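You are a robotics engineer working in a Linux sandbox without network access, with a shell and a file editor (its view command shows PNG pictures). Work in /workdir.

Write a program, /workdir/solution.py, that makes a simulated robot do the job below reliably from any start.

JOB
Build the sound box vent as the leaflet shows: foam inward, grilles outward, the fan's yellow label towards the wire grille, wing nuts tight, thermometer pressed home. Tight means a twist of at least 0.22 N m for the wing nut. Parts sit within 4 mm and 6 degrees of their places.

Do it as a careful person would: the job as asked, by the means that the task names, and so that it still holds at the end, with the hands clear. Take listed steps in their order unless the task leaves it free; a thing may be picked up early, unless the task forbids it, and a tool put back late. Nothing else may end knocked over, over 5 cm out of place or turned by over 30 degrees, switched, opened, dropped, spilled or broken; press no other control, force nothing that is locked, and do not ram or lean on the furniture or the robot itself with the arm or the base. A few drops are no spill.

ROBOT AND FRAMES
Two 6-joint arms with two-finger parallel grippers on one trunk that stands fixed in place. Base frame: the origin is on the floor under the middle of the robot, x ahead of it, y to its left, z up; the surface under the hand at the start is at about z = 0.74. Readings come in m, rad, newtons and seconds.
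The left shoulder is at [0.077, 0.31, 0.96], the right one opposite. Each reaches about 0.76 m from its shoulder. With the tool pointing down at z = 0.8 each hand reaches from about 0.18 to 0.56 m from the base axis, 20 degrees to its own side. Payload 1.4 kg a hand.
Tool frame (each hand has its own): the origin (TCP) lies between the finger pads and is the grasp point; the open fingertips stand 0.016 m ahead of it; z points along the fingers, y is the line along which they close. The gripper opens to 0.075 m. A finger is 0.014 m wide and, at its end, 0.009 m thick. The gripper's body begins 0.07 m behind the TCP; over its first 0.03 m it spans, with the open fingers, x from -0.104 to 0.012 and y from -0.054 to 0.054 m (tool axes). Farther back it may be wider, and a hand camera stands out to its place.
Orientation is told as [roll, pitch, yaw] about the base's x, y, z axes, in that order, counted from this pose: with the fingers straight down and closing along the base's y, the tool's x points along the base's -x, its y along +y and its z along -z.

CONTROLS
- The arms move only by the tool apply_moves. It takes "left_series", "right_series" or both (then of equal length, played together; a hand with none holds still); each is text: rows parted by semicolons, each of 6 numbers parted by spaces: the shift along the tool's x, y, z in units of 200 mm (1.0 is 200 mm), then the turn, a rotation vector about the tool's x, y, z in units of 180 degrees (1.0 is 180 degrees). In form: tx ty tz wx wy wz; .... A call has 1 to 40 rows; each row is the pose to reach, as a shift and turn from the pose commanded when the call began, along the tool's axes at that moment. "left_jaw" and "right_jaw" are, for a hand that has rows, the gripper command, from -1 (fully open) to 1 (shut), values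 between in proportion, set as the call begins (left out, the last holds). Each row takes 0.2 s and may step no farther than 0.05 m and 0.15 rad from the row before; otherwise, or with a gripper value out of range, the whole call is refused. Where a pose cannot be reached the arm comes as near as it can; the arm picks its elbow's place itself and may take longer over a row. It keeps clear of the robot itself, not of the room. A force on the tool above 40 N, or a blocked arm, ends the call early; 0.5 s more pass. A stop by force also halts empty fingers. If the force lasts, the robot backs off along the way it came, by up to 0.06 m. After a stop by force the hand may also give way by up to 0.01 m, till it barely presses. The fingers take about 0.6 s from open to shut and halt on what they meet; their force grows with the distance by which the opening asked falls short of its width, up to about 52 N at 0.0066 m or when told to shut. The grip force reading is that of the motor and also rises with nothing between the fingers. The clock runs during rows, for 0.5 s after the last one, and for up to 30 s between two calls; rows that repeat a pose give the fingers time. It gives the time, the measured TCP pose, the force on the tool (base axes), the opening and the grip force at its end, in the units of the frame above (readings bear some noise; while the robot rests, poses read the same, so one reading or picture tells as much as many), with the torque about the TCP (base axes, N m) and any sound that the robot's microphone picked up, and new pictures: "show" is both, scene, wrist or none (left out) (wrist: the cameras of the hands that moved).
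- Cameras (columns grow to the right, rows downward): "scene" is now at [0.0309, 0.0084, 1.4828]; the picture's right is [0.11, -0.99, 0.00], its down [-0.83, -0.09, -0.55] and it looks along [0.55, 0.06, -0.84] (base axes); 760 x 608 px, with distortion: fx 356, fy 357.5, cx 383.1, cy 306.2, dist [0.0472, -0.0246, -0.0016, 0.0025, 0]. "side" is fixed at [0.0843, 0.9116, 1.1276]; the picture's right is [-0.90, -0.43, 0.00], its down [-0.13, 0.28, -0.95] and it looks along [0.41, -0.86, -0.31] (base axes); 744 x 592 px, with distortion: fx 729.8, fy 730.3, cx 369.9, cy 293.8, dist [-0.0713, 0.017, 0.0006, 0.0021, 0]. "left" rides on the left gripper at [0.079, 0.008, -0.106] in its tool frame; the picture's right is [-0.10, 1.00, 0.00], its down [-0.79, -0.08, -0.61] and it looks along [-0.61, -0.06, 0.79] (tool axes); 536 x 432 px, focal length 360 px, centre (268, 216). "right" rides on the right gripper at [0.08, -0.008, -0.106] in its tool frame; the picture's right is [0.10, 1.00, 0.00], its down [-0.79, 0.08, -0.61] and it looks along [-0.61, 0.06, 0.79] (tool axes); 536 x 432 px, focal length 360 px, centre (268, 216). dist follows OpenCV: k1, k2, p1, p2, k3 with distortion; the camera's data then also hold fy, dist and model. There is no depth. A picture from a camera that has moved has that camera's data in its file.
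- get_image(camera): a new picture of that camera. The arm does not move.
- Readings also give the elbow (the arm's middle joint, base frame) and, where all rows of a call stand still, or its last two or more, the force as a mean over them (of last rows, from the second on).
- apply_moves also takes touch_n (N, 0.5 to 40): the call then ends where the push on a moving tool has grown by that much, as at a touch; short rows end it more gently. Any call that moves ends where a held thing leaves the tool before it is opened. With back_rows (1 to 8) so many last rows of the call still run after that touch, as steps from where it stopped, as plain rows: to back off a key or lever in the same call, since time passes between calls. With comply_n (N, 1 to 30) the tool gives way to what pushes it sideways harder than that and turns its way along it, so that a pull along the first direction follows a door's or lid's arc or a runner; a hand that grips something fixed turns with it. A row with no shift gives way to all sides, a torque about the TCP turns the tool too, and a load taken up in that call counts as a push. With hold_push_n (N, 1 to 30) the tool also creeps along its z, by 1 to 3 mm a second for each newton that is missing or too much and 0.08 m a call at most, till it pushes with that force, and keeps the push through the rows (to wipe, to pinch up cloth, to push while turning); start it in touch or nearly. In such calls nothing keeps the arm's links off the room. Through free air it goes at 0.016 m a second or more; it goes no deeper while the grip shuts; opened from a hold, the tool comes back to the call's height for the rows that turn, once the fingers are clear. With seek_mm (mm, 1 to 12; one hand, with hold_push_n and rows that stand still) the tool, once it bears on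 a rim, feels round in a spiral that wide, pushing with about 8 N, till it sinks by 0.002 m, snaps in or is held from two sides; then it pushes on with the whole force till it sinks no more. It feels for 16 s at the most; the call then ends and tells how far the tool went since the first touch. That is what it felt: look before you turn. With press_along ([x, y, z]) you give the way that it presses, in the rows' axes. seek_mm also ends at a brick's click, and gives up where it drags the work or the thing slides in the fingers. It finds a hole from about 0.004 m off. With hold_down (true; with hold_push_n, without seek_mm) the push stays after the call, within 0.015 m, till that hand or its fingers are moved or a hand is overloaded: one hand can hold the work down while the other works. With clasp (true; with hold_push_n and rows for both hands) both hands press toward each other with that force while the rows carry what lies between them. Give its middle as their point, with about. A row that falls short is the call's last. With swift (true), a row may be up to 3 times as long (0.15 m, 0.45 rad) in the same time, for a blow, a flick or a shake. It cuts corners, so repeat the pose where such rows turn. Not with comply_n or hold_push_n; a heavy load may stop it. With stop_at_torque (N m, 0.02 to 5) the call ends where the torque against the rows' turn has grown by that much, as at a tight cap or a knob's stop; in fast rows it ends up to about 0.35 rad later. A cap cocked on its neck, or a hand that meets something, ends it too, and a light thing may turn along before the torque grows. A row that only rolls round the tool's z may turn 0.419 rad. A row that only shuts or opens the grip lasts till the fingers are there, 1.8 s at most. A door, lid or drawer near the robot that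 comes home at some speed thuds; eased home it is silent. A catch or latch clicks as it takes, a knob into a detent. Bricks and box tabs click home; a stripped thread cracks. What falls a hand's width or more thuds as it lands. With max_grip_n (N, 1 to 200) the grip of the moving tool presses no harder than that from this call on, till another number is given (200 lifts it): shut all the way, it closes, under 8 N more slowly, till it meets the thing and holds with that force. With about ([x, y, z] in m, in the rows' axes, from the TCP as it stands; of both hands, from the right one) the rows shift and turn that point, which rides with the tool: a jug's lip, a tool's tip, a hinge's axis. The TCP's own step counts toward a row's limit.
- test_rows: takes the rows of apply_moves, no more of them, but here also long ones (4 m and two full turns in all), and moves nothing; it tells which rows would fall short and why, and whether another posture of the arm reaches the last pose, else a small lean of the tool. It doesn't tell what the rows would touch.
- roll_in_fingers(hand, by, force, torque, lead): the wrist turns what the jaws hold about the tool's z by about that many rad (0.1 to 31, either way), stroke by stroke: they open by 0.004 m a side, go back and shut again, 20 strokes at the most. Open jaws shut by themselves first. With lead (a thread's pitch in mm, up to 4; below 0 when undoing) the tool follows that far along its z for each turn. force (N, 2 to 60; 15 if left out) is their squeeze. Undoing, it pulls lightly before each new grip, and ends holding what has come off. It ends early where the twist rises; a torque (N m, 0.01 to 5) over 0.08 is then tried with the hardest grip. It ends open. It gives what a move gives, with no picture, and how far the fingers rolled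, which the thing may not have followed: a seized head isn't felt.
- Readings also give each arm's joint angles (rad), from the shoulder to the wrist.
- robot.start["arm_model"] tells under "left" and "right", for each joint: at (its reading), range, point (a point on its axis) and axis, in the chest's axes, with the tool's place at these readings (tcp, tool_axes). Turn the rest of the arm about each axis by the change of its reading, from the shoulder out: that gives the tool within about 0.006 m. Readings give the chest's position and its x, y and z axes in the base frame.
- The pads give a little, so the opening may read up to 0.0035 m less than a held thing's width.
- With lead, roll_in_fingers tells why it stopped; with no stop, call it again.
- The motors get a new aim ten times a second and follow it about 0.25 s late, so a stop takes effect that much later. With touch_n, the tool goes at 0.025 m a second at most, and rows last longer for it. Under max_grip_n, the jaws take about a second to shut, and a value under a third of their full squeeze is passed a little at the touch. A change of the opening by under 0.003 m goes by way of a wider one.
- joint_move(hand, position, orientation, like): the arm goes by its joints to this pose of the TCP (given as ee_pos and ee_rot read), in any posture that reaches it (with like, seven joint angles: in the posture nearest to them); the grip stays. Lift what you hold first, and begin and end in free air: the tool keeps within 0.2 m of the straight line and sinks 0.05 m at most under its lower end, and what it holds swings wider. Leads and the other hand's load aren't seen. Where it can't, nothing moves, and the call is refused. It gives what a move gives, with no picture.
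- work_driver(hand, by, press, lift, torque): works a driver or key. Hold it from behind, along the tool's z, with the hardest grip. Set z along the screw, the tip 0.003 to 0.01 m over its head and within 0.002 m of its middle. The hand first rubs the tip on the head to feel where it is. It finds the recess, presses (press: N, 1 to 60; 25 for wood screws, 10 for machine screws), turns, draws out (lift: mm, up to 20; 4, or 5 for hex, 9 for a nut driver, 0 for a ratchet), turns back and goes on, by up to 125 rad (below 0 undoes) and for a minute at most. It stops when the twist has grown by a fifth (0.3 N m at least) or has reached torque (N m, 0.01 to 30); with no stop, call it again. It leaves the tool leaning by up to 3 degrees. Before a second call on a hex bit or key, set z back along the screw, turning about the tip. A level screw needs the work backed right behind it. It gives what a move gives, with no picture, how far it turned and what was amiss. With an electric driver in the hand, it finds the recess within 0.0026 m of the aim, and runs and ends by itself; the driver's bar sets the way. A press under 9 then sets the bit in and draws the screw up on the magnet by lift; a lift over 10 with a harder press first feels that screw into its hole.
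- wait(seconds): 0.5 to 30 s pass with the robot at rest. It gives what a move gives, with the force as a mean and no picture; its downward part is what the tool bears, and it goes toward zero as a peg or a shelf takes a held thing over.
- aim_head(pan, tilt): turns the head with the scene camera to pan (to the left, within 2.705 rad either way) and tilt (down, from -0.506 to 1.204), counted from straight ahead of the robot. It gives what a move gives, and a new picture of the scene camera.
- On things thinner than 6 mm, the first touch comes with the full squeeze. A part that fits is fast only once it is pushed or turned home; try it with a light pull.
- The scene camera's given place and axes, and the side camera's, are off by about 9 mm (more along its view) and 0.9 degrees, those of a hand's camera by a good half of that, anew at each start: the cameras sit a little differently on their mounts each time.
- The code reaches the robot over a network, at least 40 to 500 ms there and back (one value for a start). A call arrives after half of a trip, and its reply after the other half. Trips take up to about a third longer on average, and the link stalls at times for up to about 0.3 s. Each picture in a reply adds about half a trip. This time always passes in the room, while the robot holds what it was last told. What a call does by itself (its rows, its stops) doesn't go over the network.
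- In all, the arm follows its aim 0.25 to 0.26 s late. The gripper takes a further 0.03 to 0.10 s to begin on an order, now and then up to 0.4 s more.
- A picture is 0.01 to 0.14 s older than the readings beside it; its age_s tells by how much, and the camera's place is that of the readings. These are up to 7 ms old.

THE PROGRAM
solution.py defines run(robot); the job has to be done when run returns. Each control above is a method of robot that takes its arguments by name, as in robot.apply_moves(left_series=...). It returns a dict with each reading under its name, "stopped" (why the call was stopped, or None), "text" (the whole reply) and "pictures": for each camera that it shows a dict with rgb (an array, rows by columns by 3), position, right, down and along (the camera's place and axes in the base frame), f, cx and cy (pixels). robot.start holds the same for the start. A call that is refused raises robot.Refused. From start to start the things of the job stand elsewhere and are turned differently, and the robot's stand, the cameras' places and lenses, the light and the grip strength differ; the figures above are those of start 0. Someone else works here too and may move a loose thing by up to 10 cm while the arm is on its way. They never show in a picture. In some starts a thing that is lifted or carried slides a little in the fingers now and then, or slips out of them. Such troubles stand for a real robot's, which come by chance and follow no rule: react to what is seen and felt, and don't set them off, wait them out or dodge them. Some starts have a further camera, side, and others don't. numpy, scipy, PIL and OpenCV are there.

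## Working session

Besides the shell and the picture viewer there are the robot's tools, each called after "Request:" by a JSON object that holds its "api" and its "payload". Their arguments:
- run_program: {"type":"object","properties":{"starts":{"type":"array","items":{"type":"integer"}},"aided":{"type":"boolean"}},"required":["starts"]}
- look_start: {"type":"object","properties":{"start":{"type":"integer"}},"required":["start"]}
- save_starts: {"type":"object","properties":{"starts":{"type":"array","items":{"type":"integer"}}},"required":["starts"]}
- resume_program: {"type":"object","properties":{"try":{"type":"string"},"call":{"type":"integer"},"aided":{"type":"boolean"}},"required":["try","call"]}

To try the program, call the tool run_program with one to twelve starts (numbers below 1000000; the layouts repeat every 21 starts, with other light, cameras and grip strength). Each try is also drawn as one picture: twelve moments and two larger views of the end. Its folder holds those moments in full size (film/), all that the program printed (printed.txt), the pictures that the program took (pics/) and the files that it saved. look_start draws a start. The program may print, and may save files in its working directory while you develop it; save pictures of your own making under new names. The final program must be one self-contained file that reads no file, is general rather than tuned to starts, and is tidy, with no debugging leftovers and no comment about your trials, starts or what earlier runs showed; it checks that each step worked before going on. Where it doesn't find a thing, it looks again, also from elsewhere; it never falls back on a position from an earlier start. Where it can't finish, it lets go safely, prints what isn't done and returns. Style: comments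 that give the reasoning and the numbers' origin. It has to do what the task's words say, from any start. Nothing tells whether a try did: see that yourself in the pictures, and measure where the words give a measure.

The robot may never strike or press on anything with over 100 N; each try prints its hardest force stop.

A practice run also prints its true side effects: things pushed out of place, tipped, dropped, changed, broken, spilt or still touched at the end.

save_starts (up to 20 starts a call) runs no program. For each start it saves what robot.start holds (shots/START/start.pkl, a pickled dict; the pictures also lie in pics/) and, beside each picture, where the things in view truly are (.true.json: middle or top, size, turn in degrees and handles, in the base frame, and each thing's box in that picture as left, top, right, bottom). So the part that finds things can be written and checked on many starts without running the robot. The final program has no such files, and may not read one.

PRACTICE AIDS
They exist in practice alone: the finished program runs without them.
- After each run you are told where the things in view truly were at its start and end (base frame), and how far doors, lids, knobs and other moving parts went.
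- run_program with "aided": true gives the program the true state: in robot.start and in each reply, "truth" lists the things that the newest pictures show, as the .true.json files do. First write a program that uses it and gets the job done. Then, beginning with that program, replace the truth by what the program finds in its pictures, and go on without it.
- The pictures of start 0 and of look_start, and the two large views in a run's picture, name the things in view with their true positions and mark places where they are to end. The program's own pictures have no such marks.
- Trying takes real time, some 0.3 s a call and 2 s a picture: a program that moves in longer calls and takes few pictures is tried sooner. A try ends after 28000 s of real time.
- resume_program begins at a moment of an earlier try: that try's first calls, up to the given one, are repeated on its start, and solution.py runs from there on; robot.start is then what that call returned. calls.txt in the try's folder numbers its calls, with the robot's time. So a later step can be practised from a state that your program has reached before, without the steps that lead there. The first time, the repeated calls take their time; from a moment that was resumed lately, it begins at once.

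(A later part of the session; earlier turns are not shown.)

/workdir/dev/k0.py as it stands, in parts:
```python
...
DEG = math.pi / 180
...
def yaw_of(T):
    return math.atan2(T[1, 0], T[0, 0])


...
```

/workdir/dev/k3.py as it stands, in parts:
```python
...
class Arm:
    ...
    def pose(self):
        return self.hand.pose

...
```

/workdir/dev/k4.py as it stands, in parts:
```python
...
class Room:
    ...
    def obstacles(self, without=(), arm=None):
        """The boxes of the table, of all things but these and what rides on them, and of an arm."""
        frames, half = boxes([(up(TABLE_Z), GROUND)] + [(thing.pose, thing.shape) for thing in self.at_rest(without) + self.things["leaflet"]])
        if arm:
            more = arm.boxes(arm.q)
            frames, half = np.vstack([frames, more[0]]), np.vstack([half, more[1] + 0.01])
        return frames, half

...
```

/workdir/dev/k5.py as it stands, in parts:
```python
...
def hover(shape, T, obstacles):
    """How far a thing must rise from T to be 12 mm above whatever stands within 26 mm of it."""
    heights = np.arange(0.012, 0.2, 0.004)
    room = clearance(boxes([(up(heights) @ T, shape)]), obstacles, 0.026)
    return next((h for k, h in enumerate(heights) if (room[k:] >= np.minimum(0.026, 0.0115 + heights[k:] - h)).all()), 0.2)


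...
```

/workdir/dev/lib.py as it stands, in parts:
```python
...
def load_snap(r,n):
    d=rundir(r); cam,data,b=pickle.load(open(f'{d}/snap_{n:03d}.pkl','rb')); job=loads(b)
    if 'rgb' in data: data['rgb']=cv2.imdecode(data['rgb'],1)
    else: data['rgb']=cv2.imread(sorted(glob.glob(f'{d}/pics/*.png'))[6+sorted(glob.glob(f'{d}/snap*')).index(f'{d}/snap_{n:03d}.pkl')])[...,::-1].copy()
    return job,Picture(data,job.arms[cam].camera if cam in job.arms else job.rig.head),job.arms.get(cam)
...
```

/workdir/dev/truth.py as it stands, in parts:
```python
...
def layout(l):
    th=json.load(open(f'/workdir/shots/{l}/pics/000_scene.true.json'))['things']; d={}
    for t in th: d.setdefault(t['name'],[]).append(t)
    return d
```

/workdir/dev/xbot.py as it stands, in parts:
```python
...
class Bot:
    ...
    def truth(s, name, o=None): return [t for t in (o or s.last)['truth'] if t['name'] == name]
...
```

```bash
cd /workdir; cat dev/k6.py dev/k7.py dev/xlog.py dev/lib.py dev/see.py dev/truth.py dev/e8.py
```

```text
# ---------------------------------------------------------------------------------------------
# Looking, picking and putting.

# The middle of what a hand's camera sees below its fingertips, as a direction in the tool's axes.
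GAZE = np.array([-0.41, 0, 0.91])
# How a thing may sit in the fingers, in the tool's axes: the pads fix all but a slide and a turn on them.
SLIDE = np.array([2 * MM, 0.3 * MM, 2 * MM, 0.6 * DEG, 3 * DEG, 0.6 * DEG])


def park_pose(hand):
    return tool_pose([0.25, 0.48 * SIDE[hand], 1.02], -0.1, 0.5 * SIDE[hand])


class Hands:
    def __init__(self, robot):
        self.rig = Rig(robot)
        self.room, self.world, self.arms = Room(self.rig), self.rig.world, self.rig.arms

    def other(self, arm):
        return next(a for a in self.arms.values() if a is not arm)

    def drive(self, arm, goal):
        obstacles = self.room.obstacles([arm.held], self.other(arm))
        for margin in (0.025, 0.014, 0.007):
            path = arm.route(goal, obstacles, margin)
            if path:
                say("   route", margin, len(path))
                # The arm follows 0.25 s late, so it rests at each corner not to cut it.
                return arm.follow([q for q in path for _ in range(2)][:-1], jaw=arm.jaw, step=0.032)
        raise Trouble("no free way")

    def park(self, arm):
        goal = ik(arm.name, park_pose(arm.name))[0]
        if np.abs(arm.q - goal).max() > 0.1:
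            self.drive(arm, goal)

    def travel(self, arm, T, jaw=None):
        self.park(self.other(arm))
        goal, room = arm.solve(T)
        if room < 0:
            raise Trouble("out of reach")
        arm.jaw = arm.jaw if jaw is None else jaw
        self.drive(arm, goal)

    def view(self, arm, point, distance, variety=0.0):
        """Bring a hand's camera about that far from a point, looking down on it as steeply as it can."""
        random, count = self.world.random, 600
        far = distance * random.uniform(0.85, 1.2, count)
        R = tool_pose(np.zeros(3), random.uniform(-40, 25, count) * DEG, random.uniform(-150, 150, count) * DEG)[:, :3, :3]
        eye = point - R @ GAZE * far[:, None]
        q, room = arm.solve(pose(eye - R @ arm.camera.read[:3, 3], R))
        ok = np.flatnonzero(room > 0.05)
        if len(ok):
            ok = ok[clearance(arm.boxes(q[ok], OPENING), self.room.obstacles()) > 0.035]
        cost = 1.5 * (R @ GAZE)[:, 2] + np.abs(far / distance - 1) + 0.3 * np.linalg.norm((q - arm.q) * LEVER, axis=1) + 0.2 * np.abs(q[:, 5])
        cost += variety * random.normal(size=count)
        for k in ok[np.argsort(cost[ok])][:20]:
            others = [node for a in self.arms.values() for node in a.links + a.fingers + [a.hand, a.camera]]
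            if self.world.cast(eye[k], (point - eye[k])[None], others)[0][0] > 1 - 0.045 / far[k]:
                self.park(self.other(arm))
                arm.jaw = OPENING
                return self.drive(arm, q[k])
        raise Trouble("no view")

    def glance(self, arm, without=None):
        """Take a picture with a hand's camera, and correct the belief by its fingers and the things at rest."""
        picture = self.rig.picture(arm.name)
        fingers = fit(self.world, picture, arm.fingers, 0.1, tries=12)
        T = arm.pose  # DEV
        things, saved = self.room.at_rest([without, arm.held]), self.world.save()
        picture.share = fit(self.world, picture, things, 0.5, tries=150)
        if picture.share < 0.5:
            arm.hand.loosen(4 * PLAY)
            say("   loosened after", picture.share)
            picture.share = fit(self.world, picture, things, 0.45, tries=200)
            if picture.share < 0.45:
                self.world.restore(saved)
        say("   glance", arm.name, fingers, picture.share, gap(T, arm.pose)[:3] * 1e3, gap(T, arm.pose)[3:] / DEG)
        snap(self, picture)  # DEV
        return picture

    def confirm(self, picture, thing, node, sigma, level=False):
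        """Match one thing anew, allowing its node that much change. True if it is there."""
        saved, before = self.world.save(), thing.pose
        node.loosen(sigma, level)
        share = fit(self.world, picture, [thing], tries=32)
        _, seen, suited = likeness(picture, thing.shape, thing.pose[None], backdrop(self.world, picture, thing, thing.pose[None]))
        say("   confirm", thing.name, share, seen[0], suited[0], gap(before, thing.pose)[:3] * 1e3, gap(before, thing.pose)[3:] / DEG)
        snap(self, picture, thing)  # DEV
        if share > 0.25 and suited[0] > 0.6:
            return True
        self.world.restore(saved)
        return False

    def sight(self, arm, thing):
        """Check that a thing is where it is believed to be."""
        picture = self.glance(arm, thing if thing.name not in ("floor", "lid") else None)
        loose = thing.parent is None or thing.parent is self.room.table
        return self.confirm(picture, thing, thing, spread(4, 0.5, 0.3, 4) if loose else spread(1, 0.3, 0.5, 1), True)

    def sight_held(self, arm):
        return self.confirm(self.glance(arm), arm.held, arm.grasp, SLIDE / 2)

    def pick(self, arm, thing, grip):
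        def aim(height):
            return up(height) @ thing.pose @ grip.pose

        height = rise(thing.shape, thing.pose, aim(0))[0] if thing.name != "floor" else 0.03
        self.travel(arm, aim(height), opening_for(grip.width))
        if not self.sight(arm, thing):
            raise Trouble("not there")
        arm.home_in(aim(height - 0.008), 0.0015, tries=2)
        arm.glide(aim(0))
        arm.home_in(aim(0), 0.0015, tries=2)
        arm.set_jaw(0)
        say("   width", arm.width, grip.width)
        if not -0.004 < arm.width - grip.width < 0.003:
            raise Trouble("the fingers did not get it")
        # The pads square the thing up and centre it; its slide and turn on them stay as they were.
        d = gap(grip.pose, inv(thing.pose) @ arm.pose)
        say("   grip off", d[:3] * 1e3, d[3:] / DEG)
        arm.grasp.put(arm.hand, np.eye(4), SLIDE / 2)
        thing.put(arm.grasp, inv(grip.pose @ nudge(d * [1, 0, 1, 0, 1, 0])), np.zeros(6))
        arm.held = thing
        if thing.name != "floor":
            arm.glide(up(hover(thing.shape, thing.pose, self.room.obstacles([thing]))) @ arm.pose)

    def let_go(self, arm, parent, sigma):
        thing = arm.held
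        arm.glide(arm.pose, learn=False)
        arm.set_jaw(float(opening_for(arm.width)))
        thing.hang(parent, sigma)
        arm.held = None
        arm.glide(up(max(rise(thing.shape, thing.pose, arm.pose)[0], 0) if thing.name != "floor" else 0.03) @ arm.pose)

    def put(self, arm, thing, seat):
        def aim(height):
            return up(height) @ seat.pose @ inv(thing.pose) @ arm.pose

        def above():
            return (thing.pose[:3, 3] - seat.pose[:3, 3])[2]

        def foot():
            return carry(inv(arm.pose) @ thing.pose, [0, 0, -TAB * MM])

        height = hover(thing.shape, seat.pose, self.room.obstacles([thing]))
        self.travel(arm, aim(height))
        self.sight_held(arm)
        if height > 0.03:
            arm.home_in(aim(height), 0.0015, foot(), 2)
        arm.home_in(aim(seat.depth + 0.005), 0.001, foot(), 2)
        self.sight_held(arm)
        arm.home_in(aim(seat.depth + 0.003), 0.0004, foot())
        tell(self, thing)  # DEV
        arm.glide(aim(-0.002), 0.004, learn=False)
        say("   down", above(), gap(seat.pose, thing.pose)[:3] * 1e3, gap(seat.pose, thing.pose)[3:] / DEG, arm.force)
        if above() > 0.004 and seat.depth:
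            down = (fk(arm.name, arm.command)[:3, :3].T @ [0, 0, -1]).tolist()
            reply = arm.send([arm.command] * 2, hold_push_n=8, seek_mm=4, press_along=down)
            say("   seek", [line for line in reply["text"].split("\n") if not line.startswith(("left_", "right_", "chest", "head", "truth"))])
            say("   down", above(), gap(seat.pose, thing.pose)[:3] * 1e3, gap(seat.pose, thing.pose)[3:] / DEG, arm.force)
            arm.resync()
        self.let_go(arm, seat.parent, SEATED)
        if seat.depth:
            thing.put(seat.parent, seat.T, SEATED)
        self.sight(arm, thing)
        tell(self, thing)  # DEV

    def bring(self, thing, goals, rests=list):
        for _ in range(4):
            leg = plan(self.room, thing, goals, []) or plan(self.room, thing, goals, rests())
            if not leg:
                raise Trouble("no way to bring the " + thing.name)
            arm, grip, seat = leg
            self.pick(arm, thing, grip)
            self.put(arm, thing, seat)
            if seat in goals:
                return seat


class Job(Hands):
    def survey(self):
        for name, arm in self.arms.items():
            raised = up(max(0, 0.97 - arm.pose[2, 3])) @ arm.pose
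            arm.follow([ik(name, raised)[0], ik(name, park_pose(name))[0]], jaw=OPENING)
        self.rig.call("aim_head", pan=0.0, tilt=0.95)
        self.room.survey(self.rig.picture("scene"))
        self.floor = self.room.things["floor"][0]

    def calibrate(self):
        for name in ("right", "left"):
            arm = self.arms[name]
            for point, far in ((self.floor.pose[:3, 3], 0.34), (self.room.things["tray" if name == "right" else "rack"][0].pose[:3, 3], 0.3)):
                self.view(arm, point, far)
                self.glance(arm)

    def draw_near(self):
        floor = self.floor
        T = floor.pose
        if T[0, 3] < 0.39:
            return
        goal = Seat(self.room.table, flat_pose(0.375, T[1, 3], STANDS["floor"] * MM, math.copysign(math.pi / 2, yaw_of(T))))
        arm, grip, _ = plan(self.room, floor, [goal], [])
        self.pick(arm, floor, grip)
        arm.glide(goal.pose @ inv(floor.pose) @ arm.pose, learn=False)
        self.let_go(arm, None, spread(3, 0.3, 0.05, 2))
        floor.put(None, flat_pose(*floor.pose[:2, 3], T[2, 3], yaw_of(floor.pose)), spread(3, 0.3, 0.05, 2))
        self.view(arm, floor.pose[:3, 3], 0.3)
        self.glance(arm)
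        tell(self, floor)  # DEV

    def seats(self, kind, k, both=False):
        x, y, yaw = SEATS[kind][k]
        return [Seat(self.floor, place(x, y, yaw + a), TAB * MM) for a in ((0, 180) if both else (0,))]

    def wall_slots(self):
        return [Seat(self.floor, place(x, y, yaw), TAB * MM) for x in (-30, 0, 30) for y in (-56, 56) for yaw in (0, 180)]

    def panel(self, kind, k):
        thing = self.room.things[kind][k]
        self.bring(thing, self.seats(kind, k, kind in ("baffle", "filter")), self.wall_slots)

    def steps(self):
        P = functools.partial
        return [self.survey, self.calibrate, self.draw_near] + [P(self.panel, "baffle", k) for k in (2, 1, 0)] + [
            P(self.panel, "fan", 0), P(self.panel, "filter", 0), P(self.panel, "louvre", 0), P(self.panel, "grille", 0),
            P(self.panel, "wall", 0), P(self.panel, "wall", 1)]


# ---- development only ----
import pickle, time, traceback, io, zlib, types, os
np.set_printoptions(suppress=True, linewidth=250, precision=2)
def _f(x):
    if isinstance(x, (float, np.floating)): return '%.4g' % x if abs(x) < .1 else '%.2f' % x
    if isinstance(x, np.ndarray): return '[' + ' '.join('%.1f' % v for v in x.ravel()) + ']'
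    if isinstance(x, (tuple, list)): return '(' + ' '.join(map(_f, x)) + ')'
    return str(x)
def say(*a):
    with open('out.txt', 'a') as f: print(*map(_f, a), file=f)
class Logged:
    def __init__(s, robot, n=0):
        s.r = robot; s.start = robot.start; s.Refused = robot.Refused; s.n = n; s.truth = {}; s.log = []; s.note(robot.start)
    def note(s, o):
        if 'truth' in o and o.get('pictures'): s.truth = o['truth']
    def __getattr__(s, name):
        def f(**k):
            s.n += 1; o = getattr(s.r, name)(**k); s.note(o)
            s.log.append((s.n, name, k, {a: b for a, b in o.items() if a != 'pictures'}))
            if o.get('pictures'): s.pic = o['pictures']
            for key in o:
                if 'reach' in key or 'sound' in key or 'heard' in key or key == 'stopped' and o[key]: say('   !!', s.n, key, str(o[key])[:150])
            return o
        return f
_known = lambda: {**{'shape ' + k: v for k, v in SHAPES.items()}, **{k: v for k, v in globals().items() if isinstance(v, type) and v.__module__ == Rig.__module__}}
def dumps(job):
    ids = {id(v): k for k, v in _known().items()}; ids[id(job.rig.robot)] = 'robot'
    class P(pickle.Pickler):
        def persistent_id(s, o): return ids.get(id(o))
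    b = io.BytesIO(); P(b).dump(job); return zlib.compress(b.getvalue(), 1)
def loads(b, robot=None):
    known = _known(); known['robot'] = robot or 'robot'
    class U(pickle.Unpickler):
        def persistent_load(s, k): return known[k]
    return U(io.BytesIO(zlib.decompress(b))).load()
def snap(job, picture, thing=None):
    R = job.rig.robot; cam = [k for k, a in job.arms.items() if a.camera is picture.camera] or ['scene']
    open('snap_%03d.pkl' % R.n, 'wb').write(pickle.dumps((cam[0], {k: cv2.imencode('.png', v)[1] if k == 'rgb' else v for k, v in R.pic[cam[0]].items()}, dumps(job))))
    say('      @%d' % R.n) if thing is None else None
NAMES = dict(floor='vent floor', lid='vent lid', baffle='foam baffle', fan='cooling fan', filter='blue dust filter', louvre='louvre panel', grille='wire grille panel', wall='side wall', buffer='rubber buffer', nut='wing nut', thermometer='thermometer')
def tell(job, thing):
    tr = [t for t in job.rig.robot.truth if NAMES[thing.name] in t['name']]
    if tr:
        c = carry(thing.pose, thing.shape.centre); t = min(tr, key=lambda t: np.linalg.norm(t['centre'] - c))
        say('   truth', thing.name, np.array(t['centre']) * 1e3, t['yaw'], t['tilt'], 'belief off', (c - t['centre']) * 1e3)
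def run(robot):
    first = 0
    if RESUME:
        R = Logged(robot, RESUME[1]); first, b = pickle.load(open('/workdir/runs/%s/state_%03d.pkl' % RESUME, 'rb')); job = loads(b, R)
        for a in job.arms.values(): a.update(robot.start) if 'left_ee_pos' in robot.start else 0; a.hand.loosen(2 * PLAY); a.resync()
        job.floor.loosen(spread(3, 0, 0, 1))
    else:
        R = Logged(robot); job = Job(R)
    try:
        for k, step in list(enumerate(job.steps()))[first:LAST]:
            open('state_%03d.pkl' % R.n, 'wb').write(pickle.dumps((k, dumps(job))))
            say('== step', k, getattr(step, 'args', ''), 'call', R.n, 'cpu', time.process_time())
            step()
        open('state_%03d.pkl' % R.n, 'wb').write(pickle.dumps((LAST, dumps(job)))); say('== end call', R.n)
    except Exception:
        say(traceback.format_exc())
    finally:
        pickle.dump(R.log, open('log.pkl', 'wb'))
# loads the pieces into one namespace, plus drawing helpers
import os,pickle,json,glob,sys
for _k in sorted(glob.glob('/workdir/dev/k[0-9].py')): exec(compile(open(_k).read(),_k,'exec'))
np.set_printoptions(suppress=True,linewidth=170,precision=3)
def cam_pose(p): 
    R=np.stack([p['right'],p['down'],p['along']],1); u,_,v=np.linalg.svd(R); return pose(p['position'],u@v)
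def read_pose(o,h): return pose(o[h+'_ee_pos'],Rotation.from_euler('xyz',o[h+'_ee_rot']).as_matrix()@DOWN)
def draw(world,pic,things,sc=2,rot=None,col=(0,255,255),im=None):
    if im is None: im=cv2.resize(np.clip(pic.rgb,0,255).astype(np.uint8)[...,::-1],None,fx=sc,fy=sc,interpolation=cv2.INTER_CUBIC)
    s=world.outline(pic,things,3)
    for p in s['pixel']:
        x,y=((p+.5)*sc-.5).round().astype(int); im[y,x]=col
        if sc>=2: im[y,min(x+1,im.shape[1]-1)]=col
    return im
def sheet(ims,cols,out):
    H=max(i.shape[0] for i in ims);W=max(i.shape[1] for i in ims); rows=(len(ims)+cols-1)//cols
    o=np.zeros((rows*H,min(cols,len(ims))*W,3),np.uint8)
    for k,i in enumerate(ims): o[k//cols*H:k//cols*H+i.shape[0],k%cols*W:k%cols*W+i.shape[1]]=i
    cv2.imwrite(out,o)
def flip(im): return im[::-1,::-1].copy()
def bundle(views,builders,par,free,rounds=3,prior=3.,first_tries=100,verbose=True):
    """views: list of (world,pic,things); builders: {node name: f(par)->list of solids}"""
    free=list(free); par=dict(par); p0=np.array([par[k] for k in free],float)
    covs=[v[0].cov.copy() for v in views]; T0=[[n.T.copy() for n in v[0].nodes] for v in views]
    for it in range(rounds):
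        shapes={k:Shape(*f(par)) for k,f in builders.items()}
        dC={}
        for k,f in builders.items():
            base=np.vstack([c for _,c in f(par)]); dC[k]=np.stack([(np.vstack([c for _,c in f({**par,p:par[p]+.01})])-base)*100*MM for p in free],-1)
        H=np.eye(len(free))/prior**2; g=-(np.array([par[k] for k in free])-p0)/prior**2; qs=[];rs=[]
        for (w,pic,things),cov,Ts in zip(views,covs,T0):
            for n in w.nodes:
                if n.name in shapes: n.shape=shapes[n.name]
            w.cov=cov.copy() if it==0 else cov*1.0
            q=fit(w,pic,things,tries=first_tries if it==0 else 1,spacing=5); qs.append(q)
            if q<=0: continue
            s=dict(w.last); s['pixel']=pic.project(s['X'])
            push=np.stack([((pic.project(s["X"]+1e-5*e)-s["pixel"])*s["across"]).sum(1) for e in np.eye(3)],1)*1e5
            Jp=np.zeros((len(push),len(free)))
            for num in np.unique(s['owner']):
                n=w.nodes[num]
                if n.name not in shapes: continue
                m=s['owner']==num; X=carry(inv(n.pose),s['X'][m]); e=n.shape.edges; d=e[:,1]-e[:,0]
                t=np.clip(((X[:,None]-e[:,0])*d).sum(2)/(d*d).sum(1),0,1); k=np.linalg.norm(X[:,None]-e[:,0]-t[...,None]*d,axis=2).argmin(1); t=t[np.arange(len(X)),k]
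                i=[np.linalg.norm(e[k,j][:,None]-n.shape.corners,axis=2).argmin(1) for j in(0,1)]
                dX=(1-t)[:,None,None]*dC[n.name][i[0]]+t[:,None,None]*dC[n.name][i[1]]
                Jp[m]=np.einsum('ij,ijk->ik',push[m]@n.pose[:3,:3],dX)
            val,vec=np.linalg.eigh(cov); Lc=vec[:,val>1e-14]*np.sqrt(val[val>1e-14])
            A=w.slopes(pic,s)@Lc; wt=np.exp(-.5*(s['off']/1.5)**2)*(s['found']>.05)*s['length']/20/.25
            r=s['off']; Haa=(A.T*wt)@A+np.eye(A.shape[1]); Hap=(A.T*wt)@Jp; K=np.linalg.solve(Haa,Hap)
            H+=(Jp.T*wt)@Jp-Hap.T@K; g+=(Jp.T*wt)@r-K.T@((A.T*wt)@r); rs.append(np.sqrt(wt@r**2/wt.sum()))
        d=np.linalg.solve(H,g)
        for k,v in zip(free,d): par[k]+=v
        if verbose: print('round',it,'q %.3f'%np.mean(qs),'rms %.3f'%np.mean(rs),'step %.2f'%np.abs(d).max())
    sd=np.sqrt(np.diag(np.linalg.inv(H)))
    if verbose: print(', '.join('%s %.2f(%.2f)'%(k,par[k],e) for k,e in zip(free,sd)))
    return par
class Fake:
    def __init__(s,log): s.start=log[0][2]
def say(*a): print(*[round(float(x),2) if isinstance(x,(float,np.floating)) else np.round(x,2) if isinstance(x,tuple) else x for x in a])
_say=say
exec(open('/workdir/dev/xlog.py').read()); 
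def say(*a): print(*map(_f,a))
def snap(*a): pass
def rundir(r): return glob.glob('/workdir/runs/%s*'%r)[0]
def load_snap(r,n):
    d=rundir(r); cam,data,b=pickle.load(open(f'{d}/snap_{n:03d}.pkl','rb')); job=loads(b)
    if 'rgb' in data: data['rgb']=cv2.imdecode(data['rgb'],1)
    else: data['rgb']=cv2.imread(sorted(glob.glob(f'{d}/pics/*.png'))[6+sorted(glob.glob(f'{d}/snap*')).index(f'{d}/snap_{n:03d}.pkl')])[...,::-1].copy()
    return job,Picture(data,job.arms[cam].camera if cam in job.arms else job.rig.head),job.arms.get(cam)
def load_state(r,n): return loads(pickle.load(open(f'{rundir(r)}/state_{n:03d}.pkl','rb'))[1])
# see.py run scale cols n[:x0,y0,x1,y1] ...  overlays of snapshots
exec(open('/workdir/dev/lib.py').read())
ims=[];sc=float(sys.argv[2])
for a in sys.argv[4:]:
    p=a.split(':'); r=sys.argv[1]
    if '/' in p[0]: r,p[0]=p[0].split('/')
    job,pic,arm=load_snap(r,int(p[0])); im=draw(job.world,pic,job.room.at_rest()+(arm.fingers if arm else []),sc)
    if arm: im=flip(im)
    if len(p)>1: x0,y0,x1,y1=[int(int(v)*sc) for v in p[1].split(',')]; im=im[y0:y1,x0:x1].copy()
    cv2.putText(im,p[0],(4,16),0,.6,(0,0,255),2); ims.append(im)
sheet(ims,int(sys.argv[3]),'/workdir/tmp/a.png')
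import json
def layout(l):
    th=json.load(open(f'/workdir/shots/{l}/pics/000_scene.true.json'))['things']; d={}
    for t in th: d.setdefault(t['name'],[]).append(t)
    return d
def _ins(self):
    thing = self.room.things["baffle"][2]; goals = self.seats("baffle", 1, True); rnd = np.random.default_rng(2)
    arm, grip, seat = plan(self.room, thing, goals, []); self.pick(arm, thing, grip)
    def aim(h, off=(0, 0), tilt=(0, 0)):
        foot = pose([0, 0, -.009])
        return up(h) @ seat.pose @ foot @ nudge([off[0], off[1], 0, tilt[0] * DEG, tilt[1] * DEG, 0]) @ inv(foot) @ inv(thing.pose) @ arm.pose
    def where(): return carry(inv(seat.pose) @ thing.pose, [0, 0, -.009]) * 1e3 + [0, 0, 9]
    def path(Ts): return list(arm.solve(np.array(Ts))[0])
    self.travel(arm, aim(.03)); self.sight_held(arm)
    for k in range(21):
        m = "ABC"[k % 3]; a = rnd.uniform(0, 7); e = np.array([math.cos(a), math.sin(a)]) * .002
        arm.glide(aim(.022, e)); self.sight_held(arm); t0 = self.rig.robot.log[-2][3]['t']
        if m == "B":
            tilt = (-5, 5); o = e - .003   # low corner at +x, +y
            arm.home_in(aim(.016, o, tilt), .001, tries=2); w0 = where()
            arm.follow(path([aim(h, o, tilt) for h in np.linspace(.014, .003, 4)]), learn=False); w1 = where()
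            arm.follow(path([aim(.001, o + s, tilt) for s in np.linspace(.001, .008, 8)]), learn=False)
        else:
            arm.home_in(aim(.013, e), .001, tries=2); w0 = where()
            arm.follow(path([aim(h, e) for h in np.linspace(.011, .003, 3)]), learn=False); w1 = where()
            if m == "A":
                down = (fk(arm.name, arm.command)[:3, :3].T @ [0, 0, -1]).tolist()
                arm.send([arm.command] * 2, hold_push_n=8, seek_mm=5, press_along=down); arm.resync()
            else:
                for r in (.002, .004):
                    if where()[2] > 6: arm.follow(path([aim(.001, e + r * min(1, t / 3) * np.array([math.cos(t), math.sin(t)])) for t in np.arange(1, 15) * .7]), learn=False)
        w2 = where(); f = arm.force
        if w2[2] < 7: arm.follow(path([aim(h) for h in (-.001, -.003)]), learn=False)
        say("TRIAL", m, e * 1e3, w0, w1, w2, where(), f, self.rig.robot.log[-1][3].get('t', 0) - t0)
Job.steps = lambda self: [None] * 3 + [lambda: _ins(self)]
```

View /workdir/start0/pics/000_scene.png

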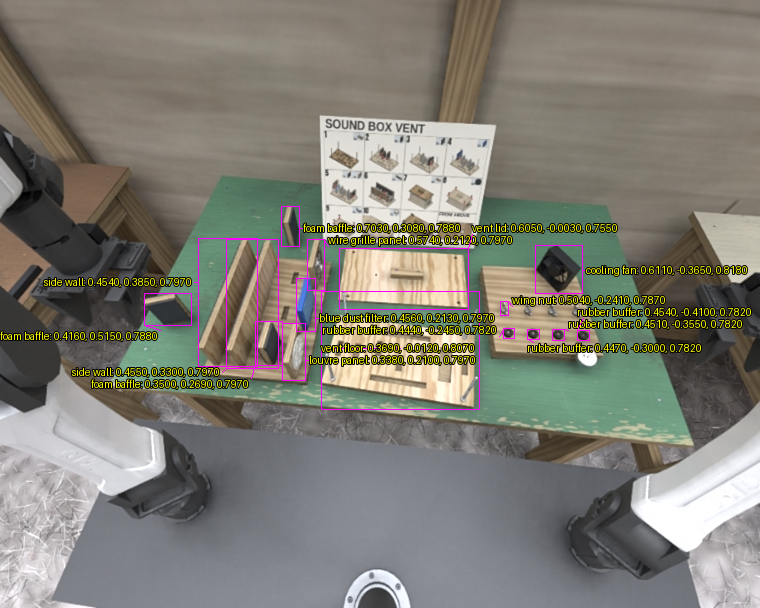

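```bash
cd /workdir; cat runs/009_start47/out.txt | cut -c1-220; ls runs/009_start47 runs/012_start47 | head -80; python - <<'E'
import json
exec(open('dev/truth.py').read())
for k,v in layout(0).items():
    for t in v: print({a:b for a,b in t.items() if a!='box'})
E
```

```text
== step 0  call 0 cpu 0.72
rack 1.78 (0.29 25818.48 12001.01) (1.78 0.47 0.95 0.35)
leaflet 2.37 (0.82 10617.43 13659.13) (2.37 0.63 0.07 0.09)
tray 2.59 (0.58 17304.08 8411.53) (1.98 2.59 1.31 1.41 0.42 0.38 0.50 0.29 1.16 1.37 1.45 1.98 1.21)
floor 3.35 (0.80 16771.64 7715.32) (3.34 2.80 0.78 0.80 2.78 0.87 0.59 1.61 3.35 0.39 2.80)
lid 3.17 (0.73 10802.97 4864.80) (3.12 3.03 3.14 0.64 3.03 1.85 0.59 3.17 1.95 1.14 3.07)
fan 2.56 (0.78 1144.40 933.53) (2.86 2.11 2.85 2.85 2.85 2.11)
baffle 2.17 (0.66 920.14 580.51) (2.29 2.28 2.35 2.47 1.27)
baffle 2.06 (0.52 1495.87 924.51) (2.36 2.36 2.34 1.25 0.53)
baffle 1.04 (0.55 101.88 536.21) (-0.13 1.34 -0.12 0.31 0.14)
== step 1  call 4 cpu 10.82
   route 0.025 1
   glance right 0.46 0.76 [1.1 -1.8 1.2] [-1.6 1.1 4.0]
      @6
   route 0.025 1
   glance right 0.62 0.72 [-2.0 -1.3 -1.6] [-0.4 -0.3 0.1]
      @8
   route 0.025 1
   route 0.025 1
   glance left 0.38 0.81 [-1.1 5.6 0.8] [-0.9 0.6 1.4]
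      @11
   route 0.025 1
   glance left 0.35 0.63 [-0.5 -2.4 -3.2] [0.6 -0.2 -0.6]
      @13
== step 2  call 13 cpu 15.52
  plan floor ((right [0.0 -74.0 9.0] [0.0 0.0 -1.0] 1)) 2.59 4
   route 0.025 1
   route 0.025 2
   glance right 0.41 0.72 [1.2 -0.4 0.7] [0.1 0.3 -0.3]
      @16
   confirm floor 0.72 82807.54 0.90 [-0.0 -0.0 0.0] [-0.1 -0.0 -0.0]
     miss [1.1 4.0 7.5] [-0.7 0.2 0.8]
     miss [0.0 -2.0 -2.3] [0.5 -0.1 0.1]
     miss [-3.6 -3.9 -1.4] [0.6 -0.7 0.3]
     miss [-1.6 -2.3 -1.2] [0.5 -0.1 -0.2]
   width 0.0225 0.0221
   grip off [0.7 -0.2 0.3] [0.0 0.3 -0.2]
   route 0.025 1
   glance right 0.57 0.75 [1.5 1.2 0.6] [-0.1 0.6 0.2]
      @28
   truth floor [388.0 -10.0 807.0] -90.00 0 belief off [-0.4 2.1 -0.5]
== step 3 (baffle 2) call 28 cpu 17.38
  plan baffle ((left [0.0 0.0 75.0] [0.3 0.0 -1.0] 1)) 2.56 2
   route 0.025 1
   route 0.025 1
   glance left 0.30 0.64 [-0.8 -1.8 -1.6] [0.3 -0.1 -0.4]
      @31
   confirm baffle 0.70 9049.98 0.89 [-1.0 0.2 -0.2] [0.1 0.2 0.0]
     miss [1.7 2.3 9.7] [-0.8 -0.4 -0.1]
     miss [-8.0 -0.2 -3.9] [0.2 -1.5 -0.1]
     miss [-0.3 -0.6 0.1] [0.1 -0.1 -0.4]
   width 0.0198 0.021
   grip off [-1.1 1.0 0.3] [-0.2 -0.2 0.5]
   route 0.007 2
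   glance left 0.33 0 [0.0 0.0 0.0] [0.0 0.0 0.0]
      @38
   confirm baffle 0.64 13763.78 0.93 [-0.0 -0.1 -1.0] [-0.1 0.7 0.1]
     miss [-1.2 -2.8 7.1] [0.1 -1.6 -0.8]
     miss [4.3 1.2 4.3] [-0.2 0.5 0.5]
   glance left 0.34 0 [0.0 0.0 0.0] [0.0 0.0 0.0]
      @41
   confirm baffle 0.62 13776.43 0.93 [-0.3 -0.1 -0.0] [-0.1 0.3 0.0]
     miss [1.5 1.5 -0.1] [-0.4 0.1 0.0]
     miss [2.4 1.3 0.6] [-0.3 0.1 0.3]
     miss [2.4 1.1 0.8] [-0.4 0.4 0.3]
     miss [1.4 1.1 0.0] [-0.3 0.3 -0.0]
     miss [1.3 1.2 -0.0] [-0.2 0.4 0.1]
   truth baffle [405.0 -55.0 806.0] 0 1 belief off [-3.4 -2.0 2.6]
   down 0.01144 [1.9 -1.9 11.4] [-0.4 -0.5 -0.1] [2.1 -2.5 11.4]
   seek (t: 111.6 left joints allow a turn about the tool's z of: [2.967, -1.222] the left tool went since the first touch: [0.0009, 0.0005, 0.0002])
   down 0.01189 [3.2 -2.5 11.9] [-1.3 -0.9 0.4] [1.2 -1.2 9.7]
   glance left 0.32 0 [0.0 0.0 0.0] [0.0 0.0 0.0]
      @53
   confirm baffle 0.36 8477.46 0.85 [-0.3 -0.6 0.1] [0.8 -0.4 -0.1]
   truth baffle [407.0 -56.0 806.0] 1.00 0 belief off [-6.9 -0.7 -9.4]
== step 4 (baffle 1) call 53 cpu 26.40
  plan baffle ((left [0.0 0.0 75.0] [0.0 0.0 -1.0] 2)) 2.45 3
   route 0.025 2
   glance left 0.45 0.62 [-0.7 0.7 -0.6] [0.5 -0.2 0.0]
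      @55
   confirm baffle 0.55 8217.10 0.81 [1.1 2.3 0.2] [-0.2 -0.0 1.7]
     miss [3.0 -4.3 9.6] [-0.3 0.3 -0.9]
     miss [-3.0 2.5 0.3] [-0.5 -0.7 -0.2]
     miss [-3.2 2.4 -3.6] [-0.6 -0.7 -0.3]
     miss [1.1 0.1 -1.0] [0.0 0.2 -0.3]
   width 0.0199 0.021
   grip off [0.7 -0.3 -2.9] [0.0 0.1 -0.5]
Traceback (most recent call last):
  File "solution.py", line 1474, in run
    step()
    ~~~~^^
  File "solution.py", line 1410, in panel
    self.bring(thing, self.seats(kind, k, kind in ("baffle", "filter")), self.wall_slots)
    ~~~~~~~~~~^^^^^^^^^^^^^^^^^^^^^^^^^^^^^^^^^^^^^^^^^^^^^^^^^^^^^^^^^^^^^^^^^^^^^^^^^^^
  File "solution.py", line 1365, in bring
    self.put(arm, thing, seat)
    ~~~~~~~~^^^^^^^^^^^^^^^^^^
  File "solution.py", line 1336, in put
    self.travel(arm, aim(height))
    ~~~~~~~~~~~^^^^^^^^^^^^^^^^^^
  File "solution.py", line 1240, in travel
    self.drive(arm, goal)
    ~~~~~~~~~~^^^^^^^^^^^
  File "solution.py", line 1227, in drive
    raise Trouble("no free way")
<run_path>.Trouble: no free way

runs/009_start47:
calls.txt
film
film.png
log.pkl
out.txt
pics
printed.txt
snap_006.pkl
snap_008.pkl
snap_011.pkl
snap_013.pkl
snap_016.pkl
snap_028.pkl
snap_031.pkl
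snap_038.pkl
snap_041.pkl
snap_053.pkl
snap_055.pkl
solution.py
state_000.pkl
state_004.pkl
state_013.pkl
state_028.pkl
state_053.pkl

runs/012_start47:
calls.txt
film
film.png
log.pkl
out.txt
pics
printed.txt
snap_033.pkl
snap_042.pkl
snap_044.pkl
snap_052.pkl
snap_059.pkl
snap_066.pkl
snap_074.pkl
snap_080.pkl
snap_086.pkl
snap_094.pkl
snap_101.pkl
snap_107.pkl
snap_115.pkl
snap_121.pkl
snap_129.pkl
snap_137.pkl
snap_143.pkl
snap_150.pkl
snap_158.pkl
snap_165.pkl
snap_172.pkl
snap_179.pkl
snap_186.pkl
solution.py
state_030.pkl
state_190.pkl
{'name': 'vent floor', 'centre': [0.369, -0.012, 0.807], 'size': [0.32, 0.17, 0.134], 'yaw': -93.0, 'tilt': 0, 'foot_top_z': [0.74, 0.874]}
{'name': 'side wall', 'centre': [0.454, 0.385, 0.797], 'size': [0.292, 0.016, 0.096], 'yaw': 1.0, 'tilt': 0, 'foot_top_z': [0.749, 0.845]}
{'name': 'side wall', 'centre': [0.455, 0.33, 0.797], 'size': [0.292, 0.016, 0.096], 'yaw': 1.0, 'tilt': 0, 'foot_top_z': [0.749, 0.845]}
{'name': 'foam baffle', 'centre': [0.35, 0.269, 0.797], 'size': [0.06, 0.021, 0.096], 'yaw': 1.0, 'tilt': 0, 'foot_top_z': [0.749, 0.845]}
{'name': 'foam baffle', 'centre': [0.703, 0.308, 0.788], 'size': [0.06, 0.021, 0.096], 'yaw': 3.0, 'tilt': 0, 'foot_top_z': [0.74, 0.836]}
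{'name': 'foam baffle', 'centre': [0.416, 0.515, 0.788], 'size': [0.06, 0.021, 0.096], 'yaw': -68.0, 'tilt': 0, 'foot_top_z': [0.74, 0.836]}
{'name': 'louvre panel', 'centre': [0.338, 0.21, 0.797], 'size': [0.088, 0.015, 0.096], 'yaw': 1.0, 'tilt': 0, 'foot_top_z': [0.749, 0.845]}
{'name': 'wire grille panel', 'centre': [0.574, 0.212, 0.797], 'size': [0.088, 0.015, 0.096], 'yaw': 1.0, 'tilt': 0, 'foot_top_z': [0.749, 0.845]}
{'name': 'blue dust filter', 'centre': [0.456, 0.213, 0.797], 'size': [0.088, 0.012, 0.096], 'yaw': 1.0, 'tilt': 0, 'foot_top_z': [0.749, 0.845]}
{'name': 'cooling fan', 'centre': [0.611, -0.365, 0.818], 'size': [0.08, 0.025, 0.08], 'yaw': 33.0, 'tilt': 0, 'foot_top_z': [0.778, 0.858]}
{'name': 'vent lid', 'centre': [0.605, -0.003, 0.755], 'size': [0.32, 0.17, 0.031], 'yaw': 92.0, 'tilt': 0, 'foot_top_z': [0.74, 0.771]}
{'name': 'rubber buffer', 'centre': [0.444, -0.245, 0.782], 'size': [0.022, 0.021, 0.009], 'yaw': -86.0, 'tilt': 0, 'foot_top_z': [0.778, 0.787]}
{'name': 'rubber buffer', 'centre': [0.447, -0.3, 0.782], 'size': [0.022, 0.021, 0.009], 'yaw': -86.0, 'tilt': 0, 'foot_top_z': [0.778, 0.787]}
{'name': 'rubber buffer', 'centre': [0.451, -0.355, 0.782], 'size': [0.022, 0.021, 0.009], 'yaw': -86.0, 'tilt': 0, 'foot_top_z': [0.778, 0.787]}
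{'name': 'rubber buffer', 'centre': [0.454, -0.41, 0.782], 'size': [0.022, 0.021, 0.009], 'yaw': -86.0, 'tilt': 0, 'foot_top_z': [0.778, 0.787]}
{'name': 'wing nut', 'centre': [0.504, -0.241, 0.787], 'size': [0.037, 0.015, 0.018], 'yaw': 4.0, 'tilt': 0, 'foot_top_z': [0.778, 0.796]}
```

```bash
cd /workdir; export OMP_NUM_THREADS=1 OPENBLAS_NUM_THREADS=1; cat > tmp/d1.py <<'E'
exec(open('/workdir/dev/lib.py').read())
log=pickle.load(open('runs/009_start47/log.pkl','rb'))
for n,name,k,o in log[28:]:
    if 'left_ee_pos' in o: print(n,name,o['t'],o['left_ee_pos'],o['left_grip_width'],o['left_wrist_force'],len(k.get('left_series','').split(';')),o['stopped'])
job,pic,arm=load_snap('009',55)
th=job.room.things['baffle'][1]
print(th.pose, hover(th.shape,th.pose,job.room.obstacles([th])))
for k,v in job.room.things.items():
    for t in v: print(k,t.pose[:3,3],yaw_of(t.pose)/DEG)
E
python tmp/d1.py
```

```text
29 apply_moves 66.0 [0.2466, 0.4774, 1.0194] 0.0749 [1.9, 1.0, 0.8] 1 None
30 apply_moves 69.8 [0.5668, 0.2702, 0.8767] 0.0349 [-3.8, 0.2, 0.1] 16 None
32 apply_moves 71.5 [0.5614, 0.2723, 0.8613] 0.0349 [4.8, 0.1, -0.2] 1 None
33 apply_moves 72.4 [0.5738, 0.2724, 0.8724] 0.0349 [0.3, -0.3, -0.2] 1 None
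34 apply_moves 73.9 [0.568, 0.2723, 0.8322] 0.0349 [-0.7, 0.0, 0.7] 4 None
35 apply_moves 75.1 [0.5695, 0.2727, 0.8322] 0.0198 [0.8, 0.2, 2.7] 2 None
36 apply_moves 76.1 [0.5731, 0.2729, 0.8535] 0.0198 [0.9, -0.7, -1.3] 2 None
37 apply_moves 85.5 [0.3981, -0.0573, 0.8529] 0.0198 [0.0, 0.0, 1.1] 17 None
39 apply_moves 87.4 [0.4039, -0.0613, 0.8518] 0.0198 [2.6, -3.8, 0.8] 1 None
40 apply_moves 88.2 [0.4024, -0.0616, 0.8448] 0.0198 [0.0, 1.0, 4.9] 1 None
42 apply_moves 90.0 [0.4031, -0.0614, 0.8458] 0.0198 [2.1, -1.0, 1.5] 1 None
43 apply_moves 90.9 [0.403, -0.0612, 0.846] 0.0198 [2.8, -3.4, 0.6] 1 None
44 apply_moves 91.7 [0.4023, -0.0612, 0.8449] 0.0198 [0.6, -0.7, 3.6] 1 None
45 apply_moves 92.5 [0.4022, -0.0613, 0.8448] 0.0198 [0.9, -1.5, 5.1] 1 None
46 apply_moves 93.3 [0.4017, -0.0614, 0.8446] 0.0198 [1.8, -1.6, 4.3] 1 None
47 apply_moves 94.7 [0.4022, -0.0615, 0.8439] 0.0198 [2.1, -2.5, 11.4] 4 None
48 apply_moves 111.6 [0.4029, -0.0609, 0.8444] 0.0198 [1.2, -1.2, 9.7] 2 None
49 joint_move 112.4 [0.4037, -0.0607, 0.8453] 0.0198 [-0.7, 0.3, 3.0] 1 None
50 apply_moves 113.2 [0.4036, -0.0608, 0.8455] 0.0198 [0.2, -0.4, 1.3] 1 None
51 apply_moves 114.4 [0.4037, -0.0607, 0.8456] 0.0338 [0.7, -1.6, 0.4] 2 None
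52 apply_moves 115.8 [0.4009, -0.0564, 0.881] 0.0338 [0.5, 0.1, -0.8] 4 None
54 apply_moves 122.3 [0.3831, 0.4817, 0.8669] 0.0348 [3.3, 1.1, -0.1] 23 None
56 apply_moves 123.8 [0.3741, 0.4804, 0.8577] 0.0348 [2.9, 0.3, 0.0] 1 None
57 apply_moves 124.7 [0.3795, 0.4789, 0.8553] 0.0348 [-2.7, 0.1, 0.5] 1 None
58 apply_moves 125.9 [0.3739, 0.4805, 0.819] 0.0348 [0.1, 0.0, 1.2] 3 None
59 apply_moves 126.7 [0.3788, 0.4794, 0.8216] 0.0348 [-0.4, -0.5, -1.9] 1 None
60 apply_moves 127.5 [0.3779, 0.4803, 0.8247] 0.0348 [0.3, 0.5, -1.5] 1 None
61 apply_moves 128.8 [0.3773, 0.4804, 0.8255] 0.0199 [0.6, 0.7, 0.2] 2 None
62 apply_moves 129.6 [0.3786, 0.4808, 0.8385] 0.0199 [0.1, -0.3, -1.5] 1 None
[[-0.77 -0.64 -0.    0.38]
 [ 0.64 -0.77 -0.    0.48]
 [ 0.   -0.    1.    0.75]
 [ 0.    0.    0.    1.  ]] 0.012
rack [0.57 0.22 0.76] 0.6262112788103791
filter [0.57 0.22 0.76] 0.40955714553654987
louvre [0.45 0.22 0.76] -179.77786778430556
grille [0.69 0.22 0.76] 179.9215382363832
wall [0.57 0.33 0.76] 0.5698520007267909
wall [0.57 0.39 0.76] 0.6716711397417026
leaflet [0.78 0.08 0.74] -0.26146247378446047
tray [ 0.45 -0.35  0.78] -1.0351543372721386
buffer [ 0.37 -0.27  0.78] -1.0340454536669554
buffer [ 0.37 -0.32  0.78] -1.0329345011032673
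buffer [ 0.37 -0.38  0.78] -1.0402771995379692
buffer [ 0.37 -0.43  0.78] -1.0304509878676908
nut [ 0.43 -0.27  0.78] -0.955175955346294
nut [ 0.43 -0.33  0.78] -1.5676332510689721
nut [ 0.43 -0.38  0.78] -1.1476331820959973
nut [ 0.43 -0.44  0.78] -0.5031922156282588
floor [ 0.39 -0.01  0.76] -89.78034739547658
lid [0.66 0.01 0.74] -86.8146105846268
fan [ 0.52 -0.41  0.79] -93.72456452068369
baffle [0.65 0.48 0.75] 84.53518832602902
baffle [0.38 0.48 0.75] 140.09237237352224
baffle [ 0.4  -0.06  0.76] 0.07988074542200434
```

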